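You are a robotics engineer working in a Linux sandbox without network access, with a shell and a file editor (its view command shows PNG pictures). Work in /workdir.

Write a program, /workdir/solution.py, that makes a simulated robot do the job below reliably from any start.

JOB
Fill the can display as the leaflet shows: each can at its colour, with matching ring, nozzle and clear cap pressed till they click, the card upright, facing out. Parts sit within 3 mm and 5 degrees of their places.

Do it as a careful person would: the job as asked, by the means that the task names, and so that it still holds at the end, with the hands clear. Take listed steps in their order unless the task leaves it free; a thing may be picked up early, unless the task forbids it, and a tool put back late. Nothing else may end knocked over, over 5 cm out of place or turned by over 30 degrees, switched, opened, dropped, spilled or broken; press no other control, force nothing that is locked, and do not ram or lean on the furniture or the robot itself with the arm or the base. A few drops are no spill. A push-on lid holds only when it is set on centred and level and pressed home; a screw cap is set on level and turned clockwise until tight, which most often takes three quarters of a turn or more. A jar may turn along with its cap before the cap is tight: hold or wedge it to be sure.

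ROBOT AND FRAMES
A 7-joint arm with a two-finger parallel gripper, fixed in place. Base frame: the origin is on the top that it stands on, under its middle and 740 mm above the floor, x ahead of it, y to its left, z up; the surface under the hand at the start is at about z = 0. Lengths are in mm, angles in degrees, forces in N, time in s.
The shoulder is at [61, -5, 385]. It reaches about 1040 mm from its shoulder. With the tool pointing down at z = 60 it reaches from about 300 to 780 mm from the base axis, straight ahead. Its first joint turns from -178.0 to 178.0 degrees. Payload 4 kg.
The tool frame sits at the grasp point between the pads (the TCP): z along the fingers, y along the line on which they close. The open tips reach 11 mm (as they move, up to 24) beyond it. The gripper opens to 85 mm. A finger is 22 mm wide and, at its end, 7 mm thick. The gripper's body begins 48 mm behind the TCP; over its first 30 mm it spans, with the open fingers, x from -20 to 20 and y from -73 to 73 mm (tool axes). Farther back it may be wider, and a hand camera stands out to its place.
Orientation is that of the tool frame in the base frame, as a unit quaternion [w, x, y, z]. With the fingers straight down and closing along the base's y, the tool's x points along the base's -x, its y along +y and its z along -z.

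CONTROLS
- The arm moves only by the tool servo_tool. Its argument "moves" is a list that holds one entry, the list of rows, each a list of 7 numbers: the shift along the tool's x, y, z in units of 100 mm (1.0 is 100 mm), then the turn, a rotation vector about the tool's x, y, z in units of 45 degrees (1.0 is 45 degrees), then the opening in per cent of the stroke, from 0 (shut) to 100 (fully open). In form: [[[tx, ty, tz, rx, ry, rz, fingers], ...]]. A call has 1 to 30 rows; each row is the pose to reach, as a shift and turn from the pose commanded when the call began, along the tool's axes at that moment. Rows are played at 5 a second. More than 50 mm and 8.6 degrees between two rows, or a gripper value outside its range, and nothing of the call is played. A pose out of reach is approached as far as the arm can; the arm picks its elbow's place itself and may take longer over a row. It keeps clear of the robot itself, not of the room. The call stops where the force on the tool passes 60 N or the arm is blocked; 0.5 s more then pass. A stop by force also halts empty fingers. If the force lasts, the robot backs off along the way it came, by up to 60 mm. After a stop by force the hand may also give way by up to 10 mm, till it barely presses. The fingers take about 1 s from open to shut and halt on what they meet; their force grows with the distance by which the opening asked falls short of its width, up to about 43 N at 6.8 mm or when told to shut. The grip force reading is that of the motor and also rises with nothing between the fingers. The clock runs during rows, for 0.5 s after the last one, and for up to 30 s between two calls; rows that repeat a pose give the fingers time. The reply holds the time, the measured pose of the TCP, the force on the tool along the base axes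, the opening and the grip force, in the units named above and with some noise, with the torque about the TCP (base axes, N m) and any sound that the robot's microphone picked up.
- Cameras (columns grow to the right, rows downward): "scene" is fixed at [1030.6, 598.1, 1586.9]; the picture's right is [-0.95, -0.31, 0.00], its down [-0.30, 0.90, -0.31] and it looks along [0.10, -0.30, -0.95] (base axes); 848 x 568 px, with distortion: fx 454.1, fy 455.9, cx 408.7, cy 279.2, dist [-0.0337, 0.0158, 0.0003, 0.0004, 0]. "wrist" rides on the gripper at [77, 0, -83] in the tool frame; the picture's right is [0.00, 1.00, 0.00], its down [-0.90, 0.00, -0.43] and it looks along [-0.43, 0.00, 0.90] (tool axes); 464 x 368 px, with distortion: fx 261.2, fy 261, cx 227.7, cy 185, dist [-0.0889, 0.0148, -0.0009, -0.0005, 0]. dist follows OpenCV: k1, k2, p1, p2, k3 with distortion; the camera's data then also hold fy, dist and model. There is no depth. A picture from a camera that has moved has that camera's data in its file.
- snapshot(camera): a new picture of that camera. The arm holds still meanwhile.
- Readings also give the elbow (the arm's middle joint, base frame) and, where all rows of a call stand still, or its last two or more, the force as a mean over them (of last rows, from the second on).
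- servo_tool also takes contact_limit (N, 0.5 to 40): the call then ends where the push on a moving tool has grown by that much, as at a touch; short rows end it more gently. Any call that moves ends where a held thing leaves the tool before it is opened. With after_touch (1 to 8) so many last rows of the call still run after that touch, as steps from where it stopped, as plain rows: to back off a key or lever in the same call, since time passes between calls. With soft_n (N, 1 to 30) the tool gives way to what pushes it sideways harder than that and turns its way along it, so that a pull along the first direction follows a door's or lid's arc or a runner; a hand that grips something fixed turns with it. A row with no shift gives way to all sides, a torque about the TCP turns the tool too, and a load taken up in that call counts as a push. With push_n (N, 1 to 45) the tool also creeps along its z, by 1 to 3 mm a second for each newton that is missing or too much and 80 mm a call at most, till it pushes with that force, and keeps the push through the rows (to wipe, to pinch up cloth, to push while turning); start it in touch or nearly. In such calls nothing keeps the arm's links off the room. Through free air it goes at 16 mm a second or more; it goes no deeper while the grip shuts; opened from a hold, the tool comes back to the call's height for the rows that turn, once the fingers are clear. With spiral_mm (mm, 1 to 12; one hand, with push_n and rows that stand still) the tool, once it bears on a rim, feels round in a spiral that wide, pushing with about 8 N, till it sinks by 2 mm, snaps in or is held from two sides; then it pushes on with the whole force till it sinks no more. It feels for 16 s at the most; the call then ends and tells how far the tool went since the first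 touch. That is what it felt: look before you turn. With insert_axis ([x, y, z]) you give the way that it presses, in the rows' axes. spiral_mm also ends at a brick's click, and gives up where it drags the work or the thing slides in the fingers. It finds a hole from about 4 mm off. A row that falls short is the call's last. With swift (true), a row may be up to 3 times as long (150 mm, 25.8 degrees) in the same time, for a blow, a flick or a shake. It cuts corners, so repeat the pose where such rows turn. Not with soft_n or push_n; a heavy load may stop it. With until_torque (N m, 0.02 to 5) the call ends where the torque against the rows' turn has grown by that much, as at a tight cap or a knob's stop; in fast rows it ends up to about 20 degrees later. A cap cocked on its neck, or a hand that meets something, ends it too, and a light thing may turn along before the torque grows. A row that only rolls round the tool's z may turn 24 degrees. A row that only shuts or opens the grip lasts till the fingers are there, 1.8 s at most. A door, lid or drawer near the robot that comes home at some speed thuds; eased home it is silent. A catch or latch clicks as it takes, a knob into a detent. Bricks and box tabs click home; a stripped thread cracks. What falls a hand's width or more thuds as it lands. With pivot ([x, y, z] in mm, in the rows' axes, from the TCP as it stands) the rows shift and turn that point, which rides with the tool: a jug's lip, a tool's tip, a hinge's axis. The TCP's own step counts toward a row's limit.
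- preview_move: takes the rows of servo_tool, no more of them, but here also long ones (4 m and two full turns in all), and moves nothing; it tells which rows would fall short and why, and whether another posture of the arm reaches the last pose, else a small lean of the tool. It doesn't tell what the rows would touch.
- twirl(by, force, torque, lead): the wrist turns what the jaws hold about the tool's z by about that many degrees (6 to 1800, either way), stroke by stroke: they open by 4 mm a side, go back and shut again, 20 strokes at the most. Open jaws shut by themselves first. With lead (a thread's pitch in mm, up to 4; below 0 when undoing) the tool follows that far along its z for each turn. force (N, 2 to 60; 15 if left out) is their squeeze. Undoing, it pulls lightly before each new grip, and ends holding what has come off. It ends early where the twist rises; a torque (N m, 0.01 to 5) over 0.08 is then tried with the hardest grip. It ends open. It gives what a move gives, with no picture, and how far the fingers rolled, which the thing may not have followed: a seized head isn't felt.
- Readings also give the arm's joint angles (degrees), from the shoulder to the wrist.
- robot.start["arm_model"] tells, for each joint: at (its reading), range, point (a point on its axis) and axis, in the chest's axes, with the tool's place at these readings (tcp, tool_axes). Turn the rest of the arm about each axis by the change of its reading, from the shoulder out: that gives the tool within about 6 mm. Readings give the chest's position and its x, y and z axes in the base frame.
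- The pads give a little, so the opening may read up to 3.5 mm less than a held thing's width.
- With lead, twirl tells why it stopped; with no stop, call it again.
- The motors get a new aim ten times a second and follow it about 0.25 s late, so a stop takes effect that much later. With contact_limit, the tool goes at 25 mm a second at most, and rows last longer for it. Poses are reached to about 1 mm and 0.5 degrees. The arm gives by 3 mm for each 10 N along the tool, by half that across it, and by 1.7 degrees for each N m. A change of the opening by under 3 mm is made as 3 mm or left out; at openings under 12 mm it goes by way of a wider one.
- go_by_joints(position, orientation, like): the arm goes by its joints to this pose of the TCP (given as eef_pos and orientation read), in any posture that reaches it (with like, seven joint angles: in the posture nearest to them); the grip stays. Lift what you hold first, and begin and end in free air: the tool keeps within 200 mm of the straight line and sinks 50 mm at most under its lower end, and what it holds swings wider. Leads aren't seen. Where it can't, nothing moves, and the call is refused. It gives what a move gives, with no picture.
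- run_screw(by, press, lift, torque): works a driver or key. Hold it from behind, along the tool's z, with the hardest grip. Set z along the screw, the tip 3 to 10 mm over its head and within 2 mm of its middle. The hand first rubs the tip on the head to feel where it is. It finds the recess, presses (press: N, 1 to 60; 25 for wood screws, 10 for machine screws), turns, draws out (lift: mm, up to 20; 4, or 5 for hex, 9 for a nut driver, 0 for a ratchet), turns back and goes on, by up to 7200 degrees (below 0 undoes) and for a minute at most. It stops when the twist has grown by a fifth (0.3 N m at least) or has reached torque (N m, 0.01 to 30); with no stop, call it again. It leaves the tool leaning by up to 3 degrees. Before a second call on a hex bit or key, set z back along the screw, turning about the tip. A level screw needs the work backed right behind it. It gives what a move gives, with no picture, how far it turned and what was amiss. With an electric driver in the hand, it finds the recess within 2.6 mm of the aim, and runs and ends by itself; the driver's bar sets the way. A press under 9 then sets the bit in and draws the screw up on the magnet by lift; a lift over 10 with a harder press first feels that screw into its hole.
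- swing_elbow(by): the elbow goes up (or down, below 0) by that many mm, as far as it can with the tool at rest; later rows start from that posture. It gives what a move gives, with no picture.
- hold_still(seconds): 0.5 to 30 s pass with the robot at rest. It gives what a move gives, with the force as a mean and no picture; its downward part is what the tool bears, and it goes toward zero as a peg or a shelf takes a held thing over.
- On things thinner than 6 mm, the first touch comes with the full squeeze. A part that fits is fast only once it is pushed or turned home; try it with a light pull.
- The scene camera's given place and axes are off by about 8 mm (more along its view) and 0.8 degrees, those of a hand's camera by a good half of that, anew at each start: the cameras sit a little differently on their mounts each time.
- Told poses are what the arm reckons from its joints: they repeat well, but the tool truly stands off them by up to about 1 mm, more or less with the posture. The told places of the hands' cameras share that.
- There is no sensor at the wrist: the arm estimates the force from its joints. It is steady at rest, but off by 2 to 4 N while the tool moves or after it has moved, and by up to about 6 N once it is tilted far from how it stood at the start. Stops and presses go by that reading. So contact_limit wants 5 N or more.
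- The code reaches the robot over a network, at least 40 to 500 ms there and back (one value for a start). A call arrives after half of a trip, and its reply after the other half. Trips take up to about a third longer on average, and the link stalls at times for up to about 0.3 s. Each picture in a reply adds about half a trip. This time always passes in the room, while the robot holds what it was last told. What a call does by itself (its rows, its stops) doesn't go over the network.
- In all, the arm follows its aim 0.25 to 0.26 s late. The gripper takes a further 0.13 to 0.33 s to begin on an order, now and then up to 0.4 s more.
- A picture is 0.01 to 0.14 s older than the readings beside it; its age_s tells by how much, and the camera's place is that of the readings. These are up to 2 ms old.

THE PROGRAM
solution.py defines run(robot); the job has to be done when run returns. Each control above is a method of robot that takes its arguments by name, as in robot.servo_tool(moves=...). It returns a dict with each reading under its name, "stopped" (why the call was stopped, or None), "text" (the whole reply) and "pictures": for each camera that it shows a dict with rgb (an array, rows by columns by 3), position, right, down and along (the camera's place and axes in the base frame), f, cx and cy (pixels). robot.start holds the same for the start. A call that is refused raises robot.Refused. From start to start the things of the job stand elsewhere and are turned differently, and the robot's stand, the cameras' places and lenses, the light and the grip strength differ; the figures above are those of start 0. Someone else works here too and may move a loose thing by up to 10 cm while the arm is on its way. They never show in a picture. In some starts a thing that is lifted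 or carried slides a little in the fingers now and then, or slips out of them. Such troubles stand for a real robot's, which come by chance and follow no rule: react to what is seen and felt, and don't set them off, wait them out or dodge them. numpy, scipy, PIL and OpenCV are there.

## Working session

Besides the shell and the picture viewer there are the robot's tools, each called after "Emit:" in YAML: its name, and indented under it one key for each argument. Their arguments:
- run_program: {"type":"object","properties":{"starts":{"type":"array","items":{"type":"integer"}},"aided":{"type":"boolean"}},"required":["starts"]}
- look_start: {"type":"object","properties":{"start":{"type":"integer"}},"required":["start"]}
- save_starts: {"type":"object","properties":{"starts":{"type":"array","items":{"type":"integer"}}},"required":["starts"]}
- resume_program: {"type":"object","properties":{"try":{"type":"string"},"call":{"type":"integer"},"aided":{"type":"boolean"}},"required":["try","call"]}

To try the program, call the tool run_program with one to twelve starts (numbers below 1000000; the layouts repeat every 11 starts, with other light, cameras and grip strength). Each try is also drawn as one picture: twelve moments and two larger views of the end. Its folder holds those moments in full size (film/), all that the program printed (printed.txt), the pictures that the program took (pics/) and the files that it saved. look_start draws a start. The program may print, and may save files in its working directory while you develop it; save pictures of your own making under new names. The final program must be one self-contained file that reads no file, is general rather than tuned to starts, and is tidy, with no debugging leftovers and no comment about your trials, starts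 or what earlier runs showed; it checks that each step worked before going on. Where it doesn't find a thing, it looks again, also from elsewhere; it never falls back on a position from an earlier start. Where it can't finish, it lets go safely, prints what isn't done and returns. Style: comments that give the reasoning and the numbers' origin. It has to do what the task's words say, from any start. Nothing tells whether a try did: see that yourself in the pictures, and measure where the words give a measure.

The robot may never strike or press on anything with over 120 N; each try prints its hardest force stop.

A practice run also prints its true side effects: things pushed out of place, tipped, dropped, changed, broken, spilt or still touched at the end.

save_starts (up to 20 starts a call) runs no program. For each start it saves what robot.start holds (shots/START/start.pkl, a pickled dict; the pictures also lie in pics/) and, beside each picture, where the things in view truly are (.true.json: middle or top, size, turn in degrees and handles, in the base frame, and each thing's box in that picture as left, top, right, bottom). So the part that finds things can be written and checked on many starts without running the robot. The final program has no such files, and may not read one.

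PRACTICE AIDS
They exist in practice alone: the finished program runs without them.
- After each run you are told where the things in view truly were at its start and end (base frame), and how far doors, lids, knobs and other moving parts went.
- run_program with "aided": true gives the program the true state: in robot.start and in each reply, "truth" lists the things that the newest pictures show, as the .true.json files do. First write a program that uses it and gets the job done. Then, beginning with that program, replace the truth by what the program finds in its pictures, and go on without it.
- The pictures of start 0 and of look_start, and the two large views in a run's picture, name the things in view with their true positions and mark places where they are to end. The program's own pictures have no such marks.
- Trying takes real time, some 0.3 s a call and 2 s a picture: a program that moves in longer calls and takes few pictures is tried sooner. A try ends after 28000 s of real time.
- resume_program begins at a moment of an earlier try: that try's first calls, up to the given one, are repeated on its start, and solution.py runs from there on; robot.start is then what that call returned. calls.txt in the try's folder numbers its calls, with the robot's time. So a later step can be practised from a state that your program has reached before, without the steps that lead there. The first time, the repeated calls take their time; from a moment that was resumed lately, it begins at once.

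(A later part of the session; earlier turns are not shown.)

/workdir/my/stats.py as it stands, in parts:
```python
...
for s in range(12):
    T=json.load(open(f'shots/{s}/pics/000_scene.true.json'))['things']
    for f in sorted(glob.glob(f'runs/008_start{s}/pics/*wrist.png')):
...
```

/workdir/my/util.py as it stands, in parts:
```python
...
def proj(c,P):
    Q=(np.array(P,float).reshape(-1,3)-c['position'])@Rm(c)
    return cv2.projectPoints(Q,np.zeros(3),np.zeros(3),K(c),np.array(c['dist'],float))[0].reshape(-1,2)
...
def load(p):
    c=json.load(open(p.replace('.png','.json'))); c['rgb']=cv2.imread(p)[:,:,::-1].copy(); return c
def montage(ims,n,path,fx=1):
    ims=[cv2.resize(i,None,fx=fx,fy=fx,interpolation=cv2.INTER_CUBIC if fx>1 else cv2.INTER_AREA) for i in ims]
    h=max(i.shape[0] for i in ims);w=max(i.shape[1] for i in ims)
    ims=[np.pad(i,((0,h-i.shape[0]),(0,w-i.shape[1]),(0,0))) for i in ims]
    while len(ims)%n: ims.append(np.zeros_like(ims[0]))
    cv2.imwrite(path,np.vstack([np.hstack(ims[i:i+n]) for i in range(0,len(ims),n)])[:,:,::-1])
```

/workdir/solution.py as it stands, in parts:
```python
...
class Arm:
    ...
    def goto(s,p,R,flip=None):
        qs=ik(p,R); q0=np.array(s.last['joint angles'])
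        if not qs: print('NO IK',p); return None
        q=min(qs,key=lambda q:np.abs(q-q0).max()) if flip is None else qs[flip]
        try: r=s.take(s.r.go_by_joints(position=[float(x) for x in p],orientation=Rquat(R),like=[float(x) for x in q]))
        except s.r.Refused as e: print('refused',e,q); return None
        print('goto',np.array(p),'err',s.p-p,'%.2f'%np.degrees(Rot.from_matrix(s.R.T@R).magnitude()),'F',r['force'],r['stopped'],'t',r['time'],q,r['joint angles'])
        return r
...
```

View /workdir/my/b.png

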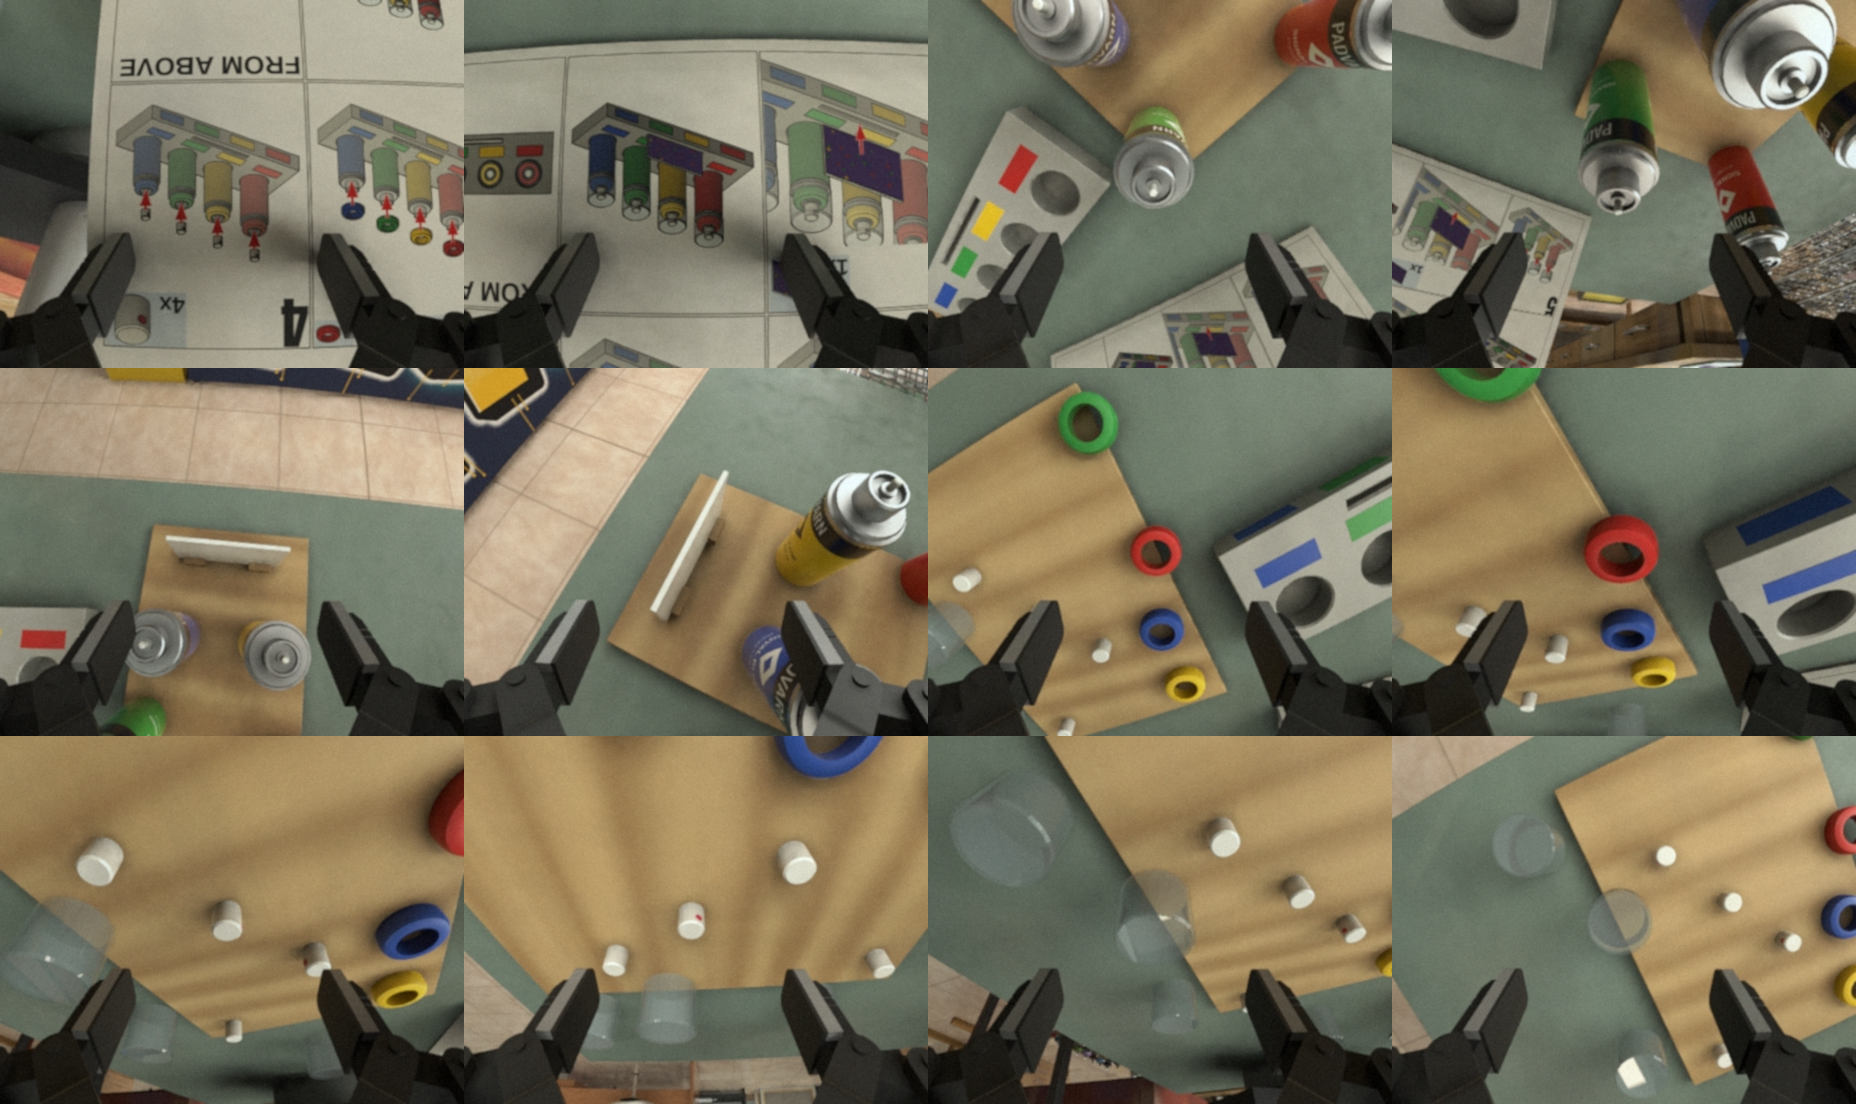

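View /workdir/my/a.png

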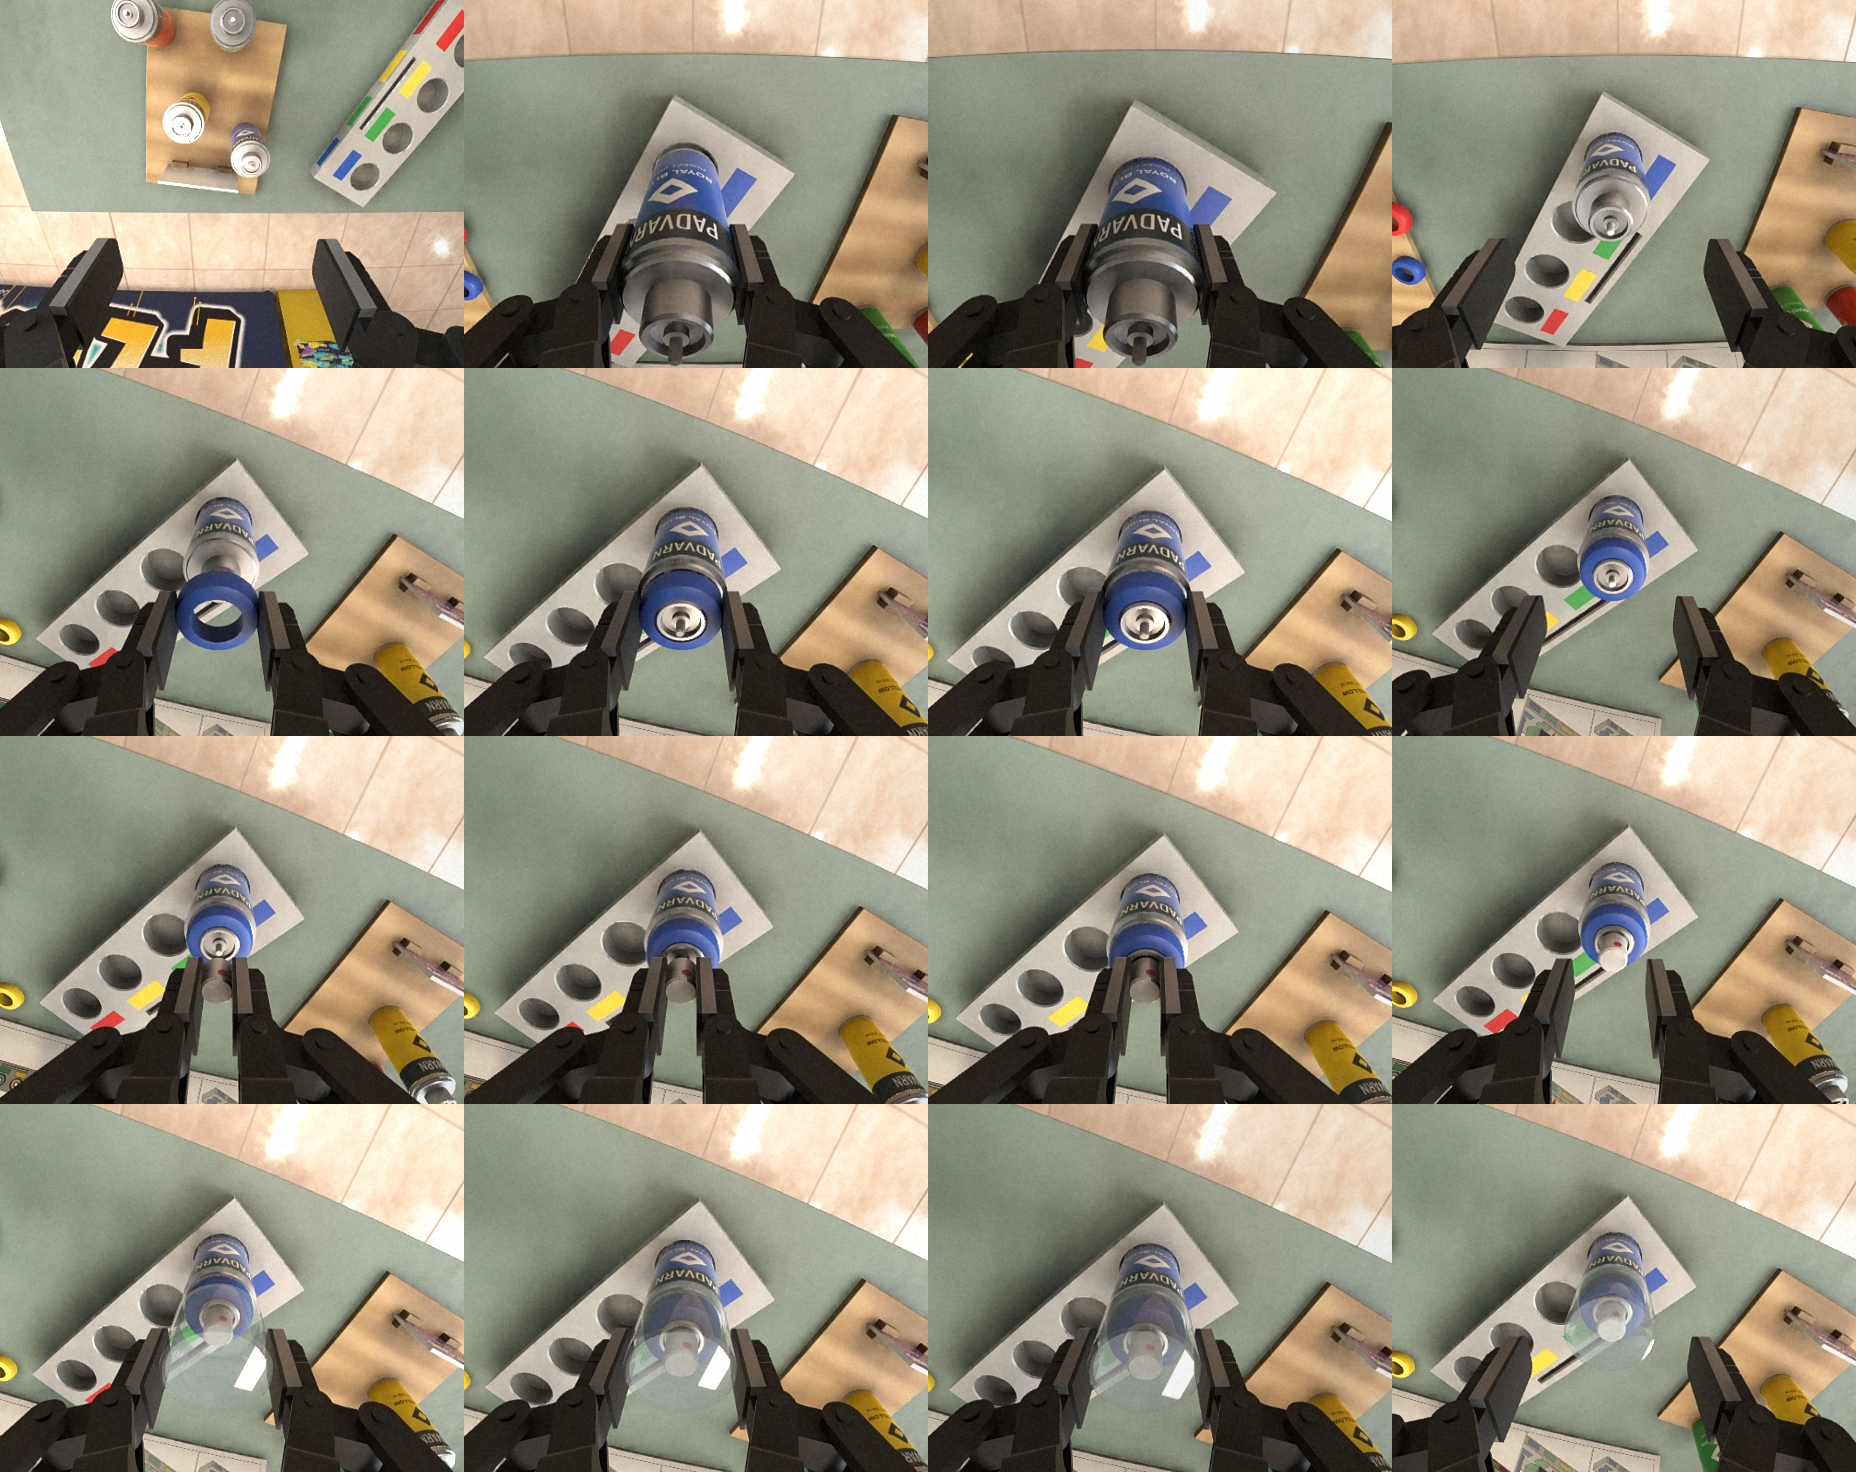

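```bash
cd /workdir; cat > my/lay.py <<'E'
import sys,glob; sys.path.insert(0,'/workdir/my')
from util import *
ims=[]
for s in range(11):
    c=load(f'shots/{s}/pics/000_scene.png')
    x,y=np.meshgrid(np.arange(1050,-150,-3.),np.arange(900,-900,-3.),indexing='ij')
    uv=proj(c,np.stack([x,y,x*0],-1)).reshape(*x.shape,2).astype(np.float32)
    im=cv2.remap(c['rgb'],uv[...,0],uv[...,1],cv2.INTER_CUBIC); im=np.clip(im*(130/np.mean(im[100:300,200:400])),0,255).astype(np.uint8)
    cv2.putText(im,str(s),(10,40),0,1.3,(255,255,0),3); cv2.circle(im,(300,330),5,(255,0,0),-1); cv2.circle(im,(300,330),240,(255,0,0),1)
    ims.append(im)
    T=json.load(open(f'shots/{s}/pics/000_scene.true.json'))['things']
    print(s,' '.join('%s(%d,%d,%d%s%s)'%(''.join(w[0] for w in t['name'].split()),*t['centre'],';y%d'%t['yaw'] if 'display' in t['name'] else '',';t%d'%t['tilt'] if t['tilt'] else '') for t in T))
montage(ims,3,'my/a.png')
E
python my/lay.py
```

```text
0 cdh(505,114,15;y-30) rpc(406,-227,71) ypc(510,-186,71) gpc(414,-133,71) bpc(551,-112,71) dc(603,-178,41;y83) rcr(538,316,14) sn(605,412,16) co(619,516,28) ycr(366,293,6) sn(528,412,16) co(534,460,28) gcr(653,432,11;t15) sn(500,415,16) co(384,565,20) bcr(464,327,14)
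1 cdh(682,90,15;y124) rpc(806,-217,71) ypc(874,-147,71) gpc(656,-76,22;t90) bpc(787,-94,71) dc(909,-89,41;y135) rcr(506,250,14) sn(526,330,16) co(467,406,28) ycr(415,88,14) sn(471,276,16) co(407,346,28) gcr(571,285,14) sn(417,222,16) co(298,317,20) bcr(455,196,14)
2 cdh(656,69,15;y23) rpc(778,-256,71) ypc(881,-172,71) gpc(743,-153,71) bpc(787,-73,71) dc(898,-73,41;y131) rcr(568,200,6) sn(526,331,16) co(453,411,28) ycr(438,87,11;t15) sn(458,235,16) co(356,372,20) gcr(595,267,14) sn(417,222,16) co(244,238,23;t11) bcr(479,148,14)
3 cdh(517,191,15;y173) rpc(699,-147,71) ypc(775,-70,71) gpc(616,-49,71) bpc(664,2,71) dc(768,36,41;y133) rcr(375,372,14) sn(384,472,16) co(173,462,20) ycr(266,263,14) sn(322,449,16) co(278,470,28) gcr(449,453,14) sn(270,353,16) co(314,530,28) bcr(321,318,14)
4 cdh(557,91,15;y141) rpc(763,-201,71) ypc(820,-102,71) gpc(684,-85,71) bpc(761,-42,71) dc(851,-12,41;y134) rcr(456,267,14) sn(380,405,16) co(322,421,28) ycr(337,193,14) sn(365,342,16) co(351,505,20) gcr(525,340,14) sn(352,280,16) co(204,359,20) bcr(390,237,14)
5 cdh(622,51,15;y-8) rpc(819,-224,71) ypc(889,-304,63) gpc(741,-165,71) bpc(790,-103,71) dc(896,-50,41;y138) rcr(511,221,14) sn(526,331,16) co(432,407,26;t20) ycr(383,117,14) sn(501,296,16) co(296,313,20) gcr(628,283,10;t15) sn(422,197,16) co(363,257,28) bcr(448,151,14)
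6 cdh(362,320,15;y-172) rpc(254,0,71) ypc(356,13,71) gpc(273,140,71) bpc(353,144,71) dc(446,43,41;y82) rcr(401,561,14) sn(455,612,16) co(292,761,20) ycr(215,527,14) sn(378,612,16) co(379,686,28) gcr(502,549,11;t16) sn(301,612,16) co(452,683,28) bcr(301,548,14)
7 cdh(384,344,15;y71) rpc(281,-119,22;t90) ypc(363,-72,63) gpc(267,132,71) bpc(392,132,71) dc(441,49,41;y87) rcr(364,550,14) sn(456,612,16) co(415,759,20) ycr(225,548,14) sn(369,617,16) co(456,693,28) gcr(456,548,14) sn(302,612,16) co(254,676,28) bcr(302,548,14)
8 cdh(655,55,15;y-112) rpc(822,-254,71) ypc(878,-170,71) gpc(719,-143,71) bpc(770,-80,71) dc(867,-50,41;y144) rcr(541,241,14) sn(526,331,16) co(425,437,20) ycr(428,76,10;t15) sn(431,266,16) co(419,328,28) gcr(623,285,11;t15) sn(448,199,16) co(251,249,20) bcr(530,139,6)
9 cdh(592,117,15;y-150) rpc(822,-307,22;t90) ypc(833,-211,63) gpc(677,-131,71) bpc(748,-48,71) dc(838,-18,41;y135) rcr(446,302,14) sn(438,421,16) co(392,471,28) ycr(360,118,6) sn(383,378,16) co(268,392,25;t15) gcr(517,408,10;t14) sn(366,282,16) co(180,344,20) bcr(400,203,12;t22)
10 cdh(461,-103,15;y123) rpc(191,-244,71) ypc(120,-306,63) gpc(260,-205,71) bpc(321,-240,71) dc(354,-351,41;y47) rcr(635,33,14) sn(755,40,16) co(805,142,28) ycr(546,158,14) sn(741,95,16) co(674,223,28) gcr(675,-30,11;t17) sn(649,171,16) co(769,245,20) bcr(600,118,14)
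```

View /workdir/my/a.png

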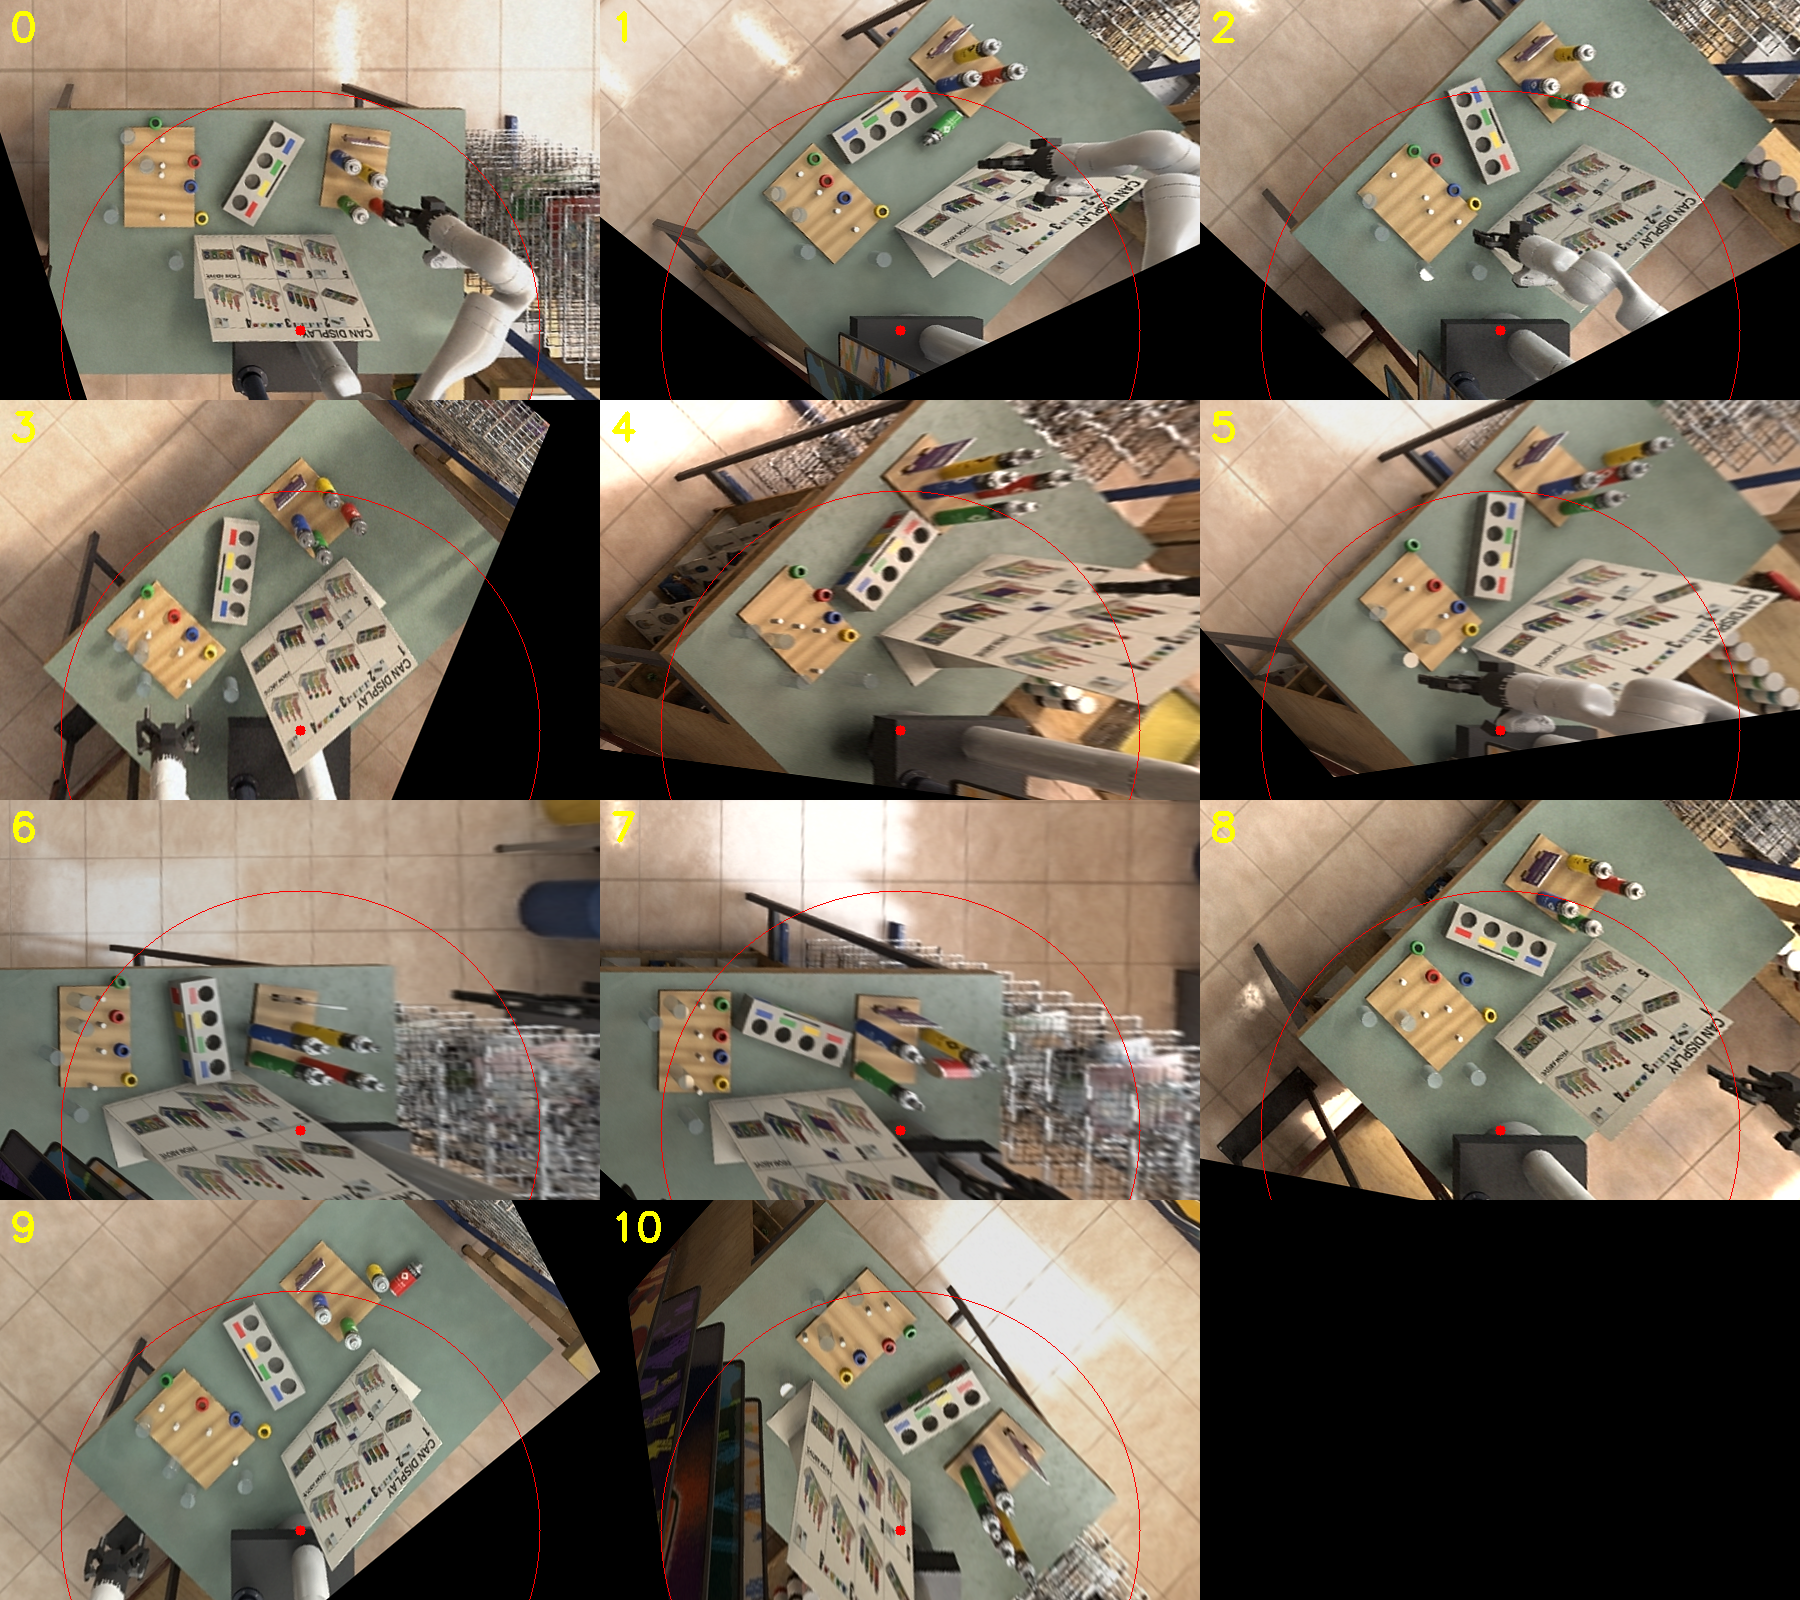

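```bash
cd /workdir
mkdir -p my/src; cat > my/core0.py <<'E'
import numpy as np, cv2, json, glob
from scipy.spatial.transform import Rotation
np.set_printoptions(suppress=True,precision=2,linewidth=170)
def pose(p=(0,0,0),R=np.eye(3)):
    p,R=np.asarray(p,float),np.asarray(R,float)
    T=np.zeros(np.broadcast_shapes(p.shape[:-1],R.shape[:-2])+(4,4)); T[...,:3,:3]=R; T[...,:3,3]=p; T[...,3,3]=1; return T
def spin(v):
    v=np.asarray(v,float); return Rotation.from_rotvec(v.reshape(-1,3),degrees=True).as_matrix().reshape(v.shape[:-1]+(3,3))
inv=np.linalg.inv
def apply(T,P): return P@np.swapaxes(T[...,:3,:3],-1,-2)+T[...,None,:3,3]
def nudge(T,x): return pose(T[:3,3]+x[...,:3],spin(x[...,3:6])@T[:3,:3])
class View:
    D=np.eye(4)
    def __init__(s,f):
        c=json.load(open(f.replace('.png','.json'))); s.rgb=cv2.imread(f)[:,:,::-1].astype(np.float32); s.name=f
        R=Rotation.from_matrix(np.array([c['right'],c['down'],c['along']]).T).as_matrix()
        s.told=pose(c['position'],R); s.f=np.array([c['f'],c['fy']]); s.c=np.array([c['cx'],c['cy']]); s.dist=c['dist']; s.cache={}
    @property
    def T(s): return s.told@View.D
    def project(s,Q):
        z=np.maximum(Q[...,2],1); x,y=Q[...,0]/z,Q[...,1]/z; r2=x*x+y*y; k1,k2,p1,p2,k3=s.dist
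        k=1+r2*(k1+r2*(k2+r2*k3))
        return np.stack([x*k+2*p1*x*y+p2*(r2+2*x*x),y*k+p1*(r2+2*y*y)+2*p2*x*y],-1)*s.f+s.c
    def pix(s,P): return s.project(apply(inv(s.T),np.asarray(P,float)))
    def feat(s,name,blur):
        if (name,blur) not in s.cache:
            if name=='any': F=s.rgb/(cv2.GaussianBlur(s.rgb.mean(2),(0,0),12)[...,None]+20)
            else:
                L=np.log(cv2.GaussianBlur(s.rgb,(0,0),.6)+8); a=L[...,0]-L[...,1]-.03; b=L[...,2]-L[...,1]+.08
                if name in HUE:
                    h,f0=HUE[name]; c,n=np.cos(np.radians(h)),np.sin(np.radians(h))
                    F=np.maximum(a*c+b*n-.7*abs(b*c-a*n)-f0,0)
                elif name=='clear': F=b*3
                elif name=='white': F=L[...,2]+b
            s.cache[name,blur]=cv2.GaussianBlur(F.astype(np.float32),(0,0),blur)
        return s.cache[name,blur]
HUE=dict(red=(-3,.1),yellow=(-80,.2),green=(-135,.1),blue=(130,.1))
def sample(F,uv):
    uv=np.clip(uv,-9,999).astype(np.float32); return cv2.remap(F,uv[...,0],uv[...,1],cv2.INTER_LINEAR,borderMode=cv2.BORDER_REPLICATE)
def match(v,lines,M,blur):
    tot=0
    for P,name in lines(inv(M)[:,:3,3]):
        uv=v.project(apply(M,P)); d=np.diff(uv,axis=1); mid=(uv[:,1:]+uv[:,:-1])/2; ln=np.hypot(d[...,0],d[...,1])+1e-6
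        n=d[...,::-1]*[1,-1]/ln[...,None]*blur; F=v.feat(name,blur); g=sample(F,mid+n)-sample(F,mid-n)
        if g.ndim==3: g=np.sqrt((g*g).mean(2))
        m=mid[0]; w=(m[:,0]>4)&(m[:,0]<459)&(m[:,1]>4)&(m[:,1]<363)&v.free(m)
        tot=tot+(np.minimum(ln[0],15)*w*np.arcsinh(g/.05)).sum(1)
    return tot
View.free=lambda s,m:(m[:,1]<225)|(abs(m[:,0]-228)<75)
rng=np.random.default_rng(0)
def climb(f,sig,n=150,it=12,x=None):
    sig=np.array(sig,float); x=np.zeros(len(sig)) if x is None else x; C=np.diag(sig)
    for i in range(it):
        d=rng.standard_normal((n,len(C)))@C; d[0]=0; s=f(x+d); e=d[np.argsort(-s)[:n//6]]
        x=x+e.mean(0); C=np.linalg.qr(np.vstack([e/np.sqrt(len(e))*.85,C*.4]),mode='r')
    return x,f(x[None])[0]
def rect(x,y,w,h,z,n=(6,3)):
    c=np.array([[-1,-1],[1,-1],[1,1],[-1,1],[-1,-1]])*[w/2,h/2]+[x,y]
    P=np.vstack([np.linspace(c[i],c[i+1],n[i%2],endpoint=False) for i in range(4)]+[c[:1]]); return np.c_[P,np.full(len(P),z)]
def circle(x,y,r,z,n=24):
    t=np.linspace(0,2*np.pi,n+1); return np.c_[x+r*np.cos(t),y+r*np.sin(t),t*0+z]
def draw(v,Ps,box=None,k=4,col=(255,0,255)):
    uv=[v.pix(P) for P in Ps]
    if box is None:
        a=np.vstack(uv); c=(a.min(0)+a.max(0))/2; h=(a.max(0)-a.min(0)).max()/2*1.25+4; box=(c[0]-h,c[1]-h,2*h)
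    k=460/box[2]; A=np.array([[k,0,-k*box[0]],[0,k,-k*box[1]]])
    im=cv2.warpAffine(v.rgb,A,(460,460),flags=cv2.INTER_CUBIC).clip(0,255).astype(np.uint8)
    for u in uv:
        for p in (u-box[:2])*k: cv2.circle(im,(int(round(p[0]*8)),int(round(p[1]*8))),8,col,-1,cv2.LINE_AA,3)
    return im
E
cat > my/c1.py <<'E'
import sys; sys.path.insert(0,'/workdir/my')
from core0 import *; from util import montage
import time
def holder(eye): return [(rect(x,-21,48,18,30),k) for x,k in zip((-108,-36,36,108),HUE)]+[(rect(0,0,300,105,30,(24,9)),'any')]
def calib(vs,H):
    x=np.zeros(9)
    for blur,k in ((3,1),(1.5,.4),(.8,.15),(.8,.05)):
        def f(x):
            D=pose(x[:,3:6],spin(x[:,6:9])); T=nudge(H,np.c_[x[:,:2],np.zeros((len(x),3)),x[:,2]])
            return sum(match(v,holder,inv(v.told@D)@T,blur) for v in vs)-5*((x[:,3:]/[4,4,4,.5,.5,.5])**2).sum(1)
        x,s=climb(f,k*np.array([3,3,1,4,4,4,.5,.5,.5]),200,14,x)
    View.D=pose(x[3:6],spin(x[6:9])); print(x,s); return nudge(H,np.r_[x[:2],0,0,0,x[2]])
if __name__=='__main__':
    H=pose([557,91,0],spin([0,0,141]))
    vs=[View(f) for f in sorted(glob.glob('runs/00[3458]_start4/pics/*wrist.png'))]
    vs=[v for v in vs if (lambda u:(abs(u[0]-230)<200) and 10<u[1]<250)(v.pix([[557,91,30]])[0])]
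    print([(v.name[5:8]+v.name[-14:-10],int(np.linalg.norm(v.T[:3,3]-H[:3,3]))) for v in vs])
    t=time.time(); H1=calib(vs,H); print(time.time()-t); calib(vs,H); np.save('my/D4.npy',View.D)
    from util import montage
    ims=[]
    vs.sort(key=lambda v:np.linalg.norm(v.T[:3,3]-H[:3,3]))
    for v in vs[:3]:
        k=5; u,w=np.meshgrid((np.arange(320*k)+.5)/k-160,60-(np.arange(120*k)+.5)/k)
        im=sample(v.rgb,v.pix(apply(H1,np.stack([u,w,u*0+30],-1)))).astype(np.uint8)
        for P in [p for p,_ in holder(0)]+[circle(x,18,23,30) for x in (-108,-36,36,108)]+[rect(0,-40,112,5,30,(10,1))]:
            for p in P: cv2.circle(im,(int((p[0]+160)*k),int((60-p[1])*k)),1,(255,0,255),-1)
        ims.append(im)
    montage(ims,1,'my/a.png')
E
python my/c1.py
```

```text
[('003/000', 474), ('003/002', 510), ('003/004', 329), ('003/007', 328), ('003/009', 328), ('003/011', 328), ('003/013', 328), ('003/015', 328), ('003/017', 328), ('003/020', 328), ('003/022', 328), ('003/024', 326), ('003/026', 327), ('003/028', 327), ('004/000', 474), ('004/007', 330), ('004/009', 282), ('005/000', 474), ('008/000', 474), ('008/005', 626), ('008/007', 545), ('008/009', 565)]
[-0.48 -1.3  -0.09  1.    0.19  0.63 -0.13 -0.09 -0.08] 46399.40883889517
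4.994025468826294
[-0.46 -1.3  -0.09  0.94  0.18  0.62 -0.13 -0.09 -0.08] 46398.669808712686
```

View /workdir/my/a.png

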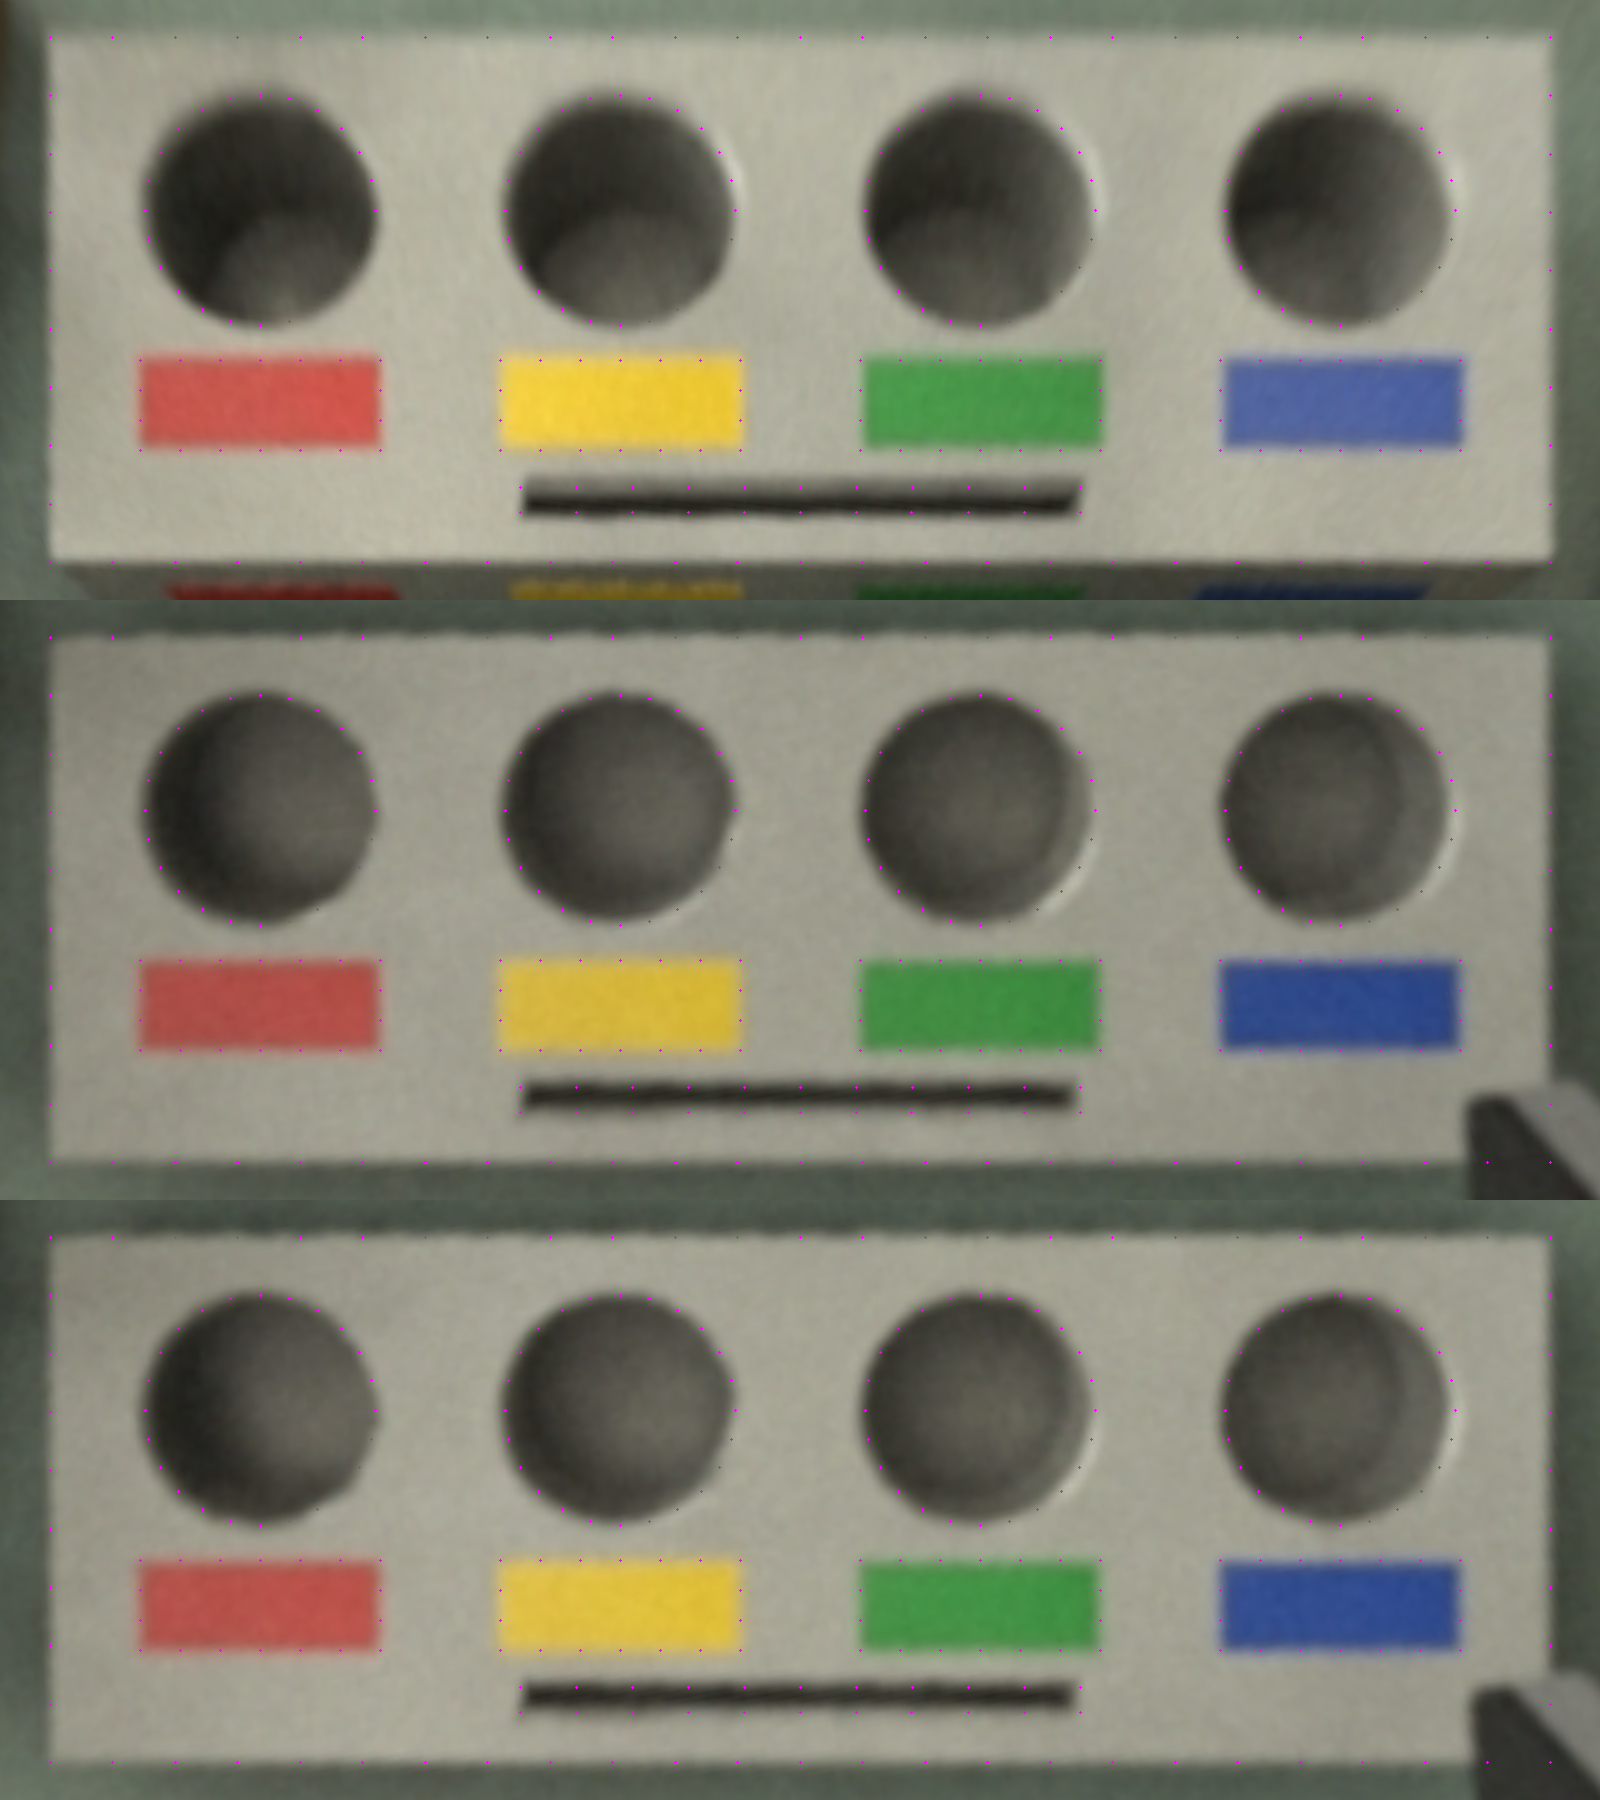

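```bash
cd /workdir; cat >> my/core0.py <<'E'
def band(eye,r0,z0,r1,z1,solid=True,n=14,m=4):
    d=np.hypot(eye[:,:1],eye[:,1:2]); h=eye[:,2:]; az=np.arctan2(eye[:,1:2],eye[:,:1])
    s=np.arccos(np.clip((r0+(r1-r0)*(h-z0)/(z1-z0))/d,-1,1))
    lo=np.where(solid&(h<z0),s-2*np.pi,s); hi=np.where(solid&(h>z1),2*np.pi-s,-s)
    t=np.arange(n)/n; w=np.arange(m)/m
    a=az+np.hstack([-s+(lo+s)*t,s+0*w,s+(hi-s)*t,-s+0*w,-s]); k=np.r_[0*t,w,1+0*t,1-w,0]
    r=r0+(r1-r0)*k
    return np.stack([r*np.cos(a),r*np.sin(a),z0+(z1-z0)*k+0*a],-1)
def fit(vs,lines,T,sig,stages=((3,1),(1.5,.4),(.8,.15))):
    x=np.zeros(6)
    for blur,k in stages:
        x,s=climb(lambda x:sum(match(v,lines,inv(v.T)@nudge(T,x),blur) for v in vs),np.array(sig)*k+1e-6,100,8,x)
    return nudge(T,x),s
E
cat > my/c2.py <<'E'
import sys; sys.path.insert(0,'/workdir/my')
from c1 import *
H=pose([505,114,0],spin([0,0,-30]))
vs=[View(f) for f in sorted(glob.glob('runs/00[18]_start0/pics/*wrist.png'))+['runs/007_start0/pics/%03d_wrist.png'%i for i in (23,65,110)]]
vs=[v for v in vs if (lambda u:(abs(u[0]-230)<200) and 10<u[1]<260)(v.pix([[505,114,30]])[0])]
print(len(vs)); H=calib(vs,H); np.save('my/D0.npy',View.D)
V=lambda i:View('runs/007_start0/pics/%03d_wrist.png'%i)
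prof=[(22.5,0),(22.5,78),(22.5,96),(22.5,100),(19.5,104),(11.5,104),(11.5,116),(2,125)]
can=lambda e:[(band(e,22.5,22,22.5,78,False),'blue'),(band(e,22.5,78,22.5,100),'any'),(circle(0,0,11.5,116),'any')]
T,s=fit([V(23),V(65),V(36)],can,H@pose([108,18,8]),[1,1,0,0,0,0]); print(T[:3,3],(H@pose([108,18,8]))[:3,3])
v=V(19); ims=[]
T2,s=fit([v],can,T,[1,1,0,0,0,0]); print(T2[:3,3])
def ruler(v,T,box,r,zs,side):
    e=apply(inv(T),v.T[None,:3,3])[0]; az=np.arctan2(e[1],e[0])
    return [apply(T,np.array([[r*np.cos(az+side),r*np.sin(az+side),z] for z in zs]))]
for v,TT,box in ((V(19),T2,(140,195,175)),(V(23),T,(165,160,100)),(V(65),T,(165,150,100)),(V(110),T,(165,150,100)),(V(153),T,(155,150,120)),(V(36),T,(160,165,130))):
    im=cv2.resize(draw(v,[np.zeros((1,3))],box),None,fx=1.4,fy=1.4,interpolation=cv2.INTER_CUBIC); k=460*1.4/box[2]
    i=int(v.name[-13:-10])
    pr={19:prof,23:prof,65:[(19.5,104),(19.5,112),(16,116),(11.75,116)],110:[(7.4,118),(7.4,134)],153:[(23.2,100.5),(23.2,139.5)],36:[(22.5,100)]}[i]
    for j,(r,z) in enumerate(pr):
        for p in (v.pix(apply(TT,circle(0,0,r,z,40)))-box[:2])*k: cv2.circle(im,(int(p[0]),int(p[1])),1,[(255,0,255),(0,255,0),(255,255,0)][j%3],-1)
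    ims.append(im)
montage(ims,3,'my/a.png')
E
python my/c2.py
```

```text
8
[-0.1   1.25 -0.38  4.95 -1.5   6.28 -0.06 -0.12 -0.1 ] 12363.362616742686
[607.81  76.18   8.  ] [607.18  76.17   8.  ]
[607.88  75.35   8.  ]
```

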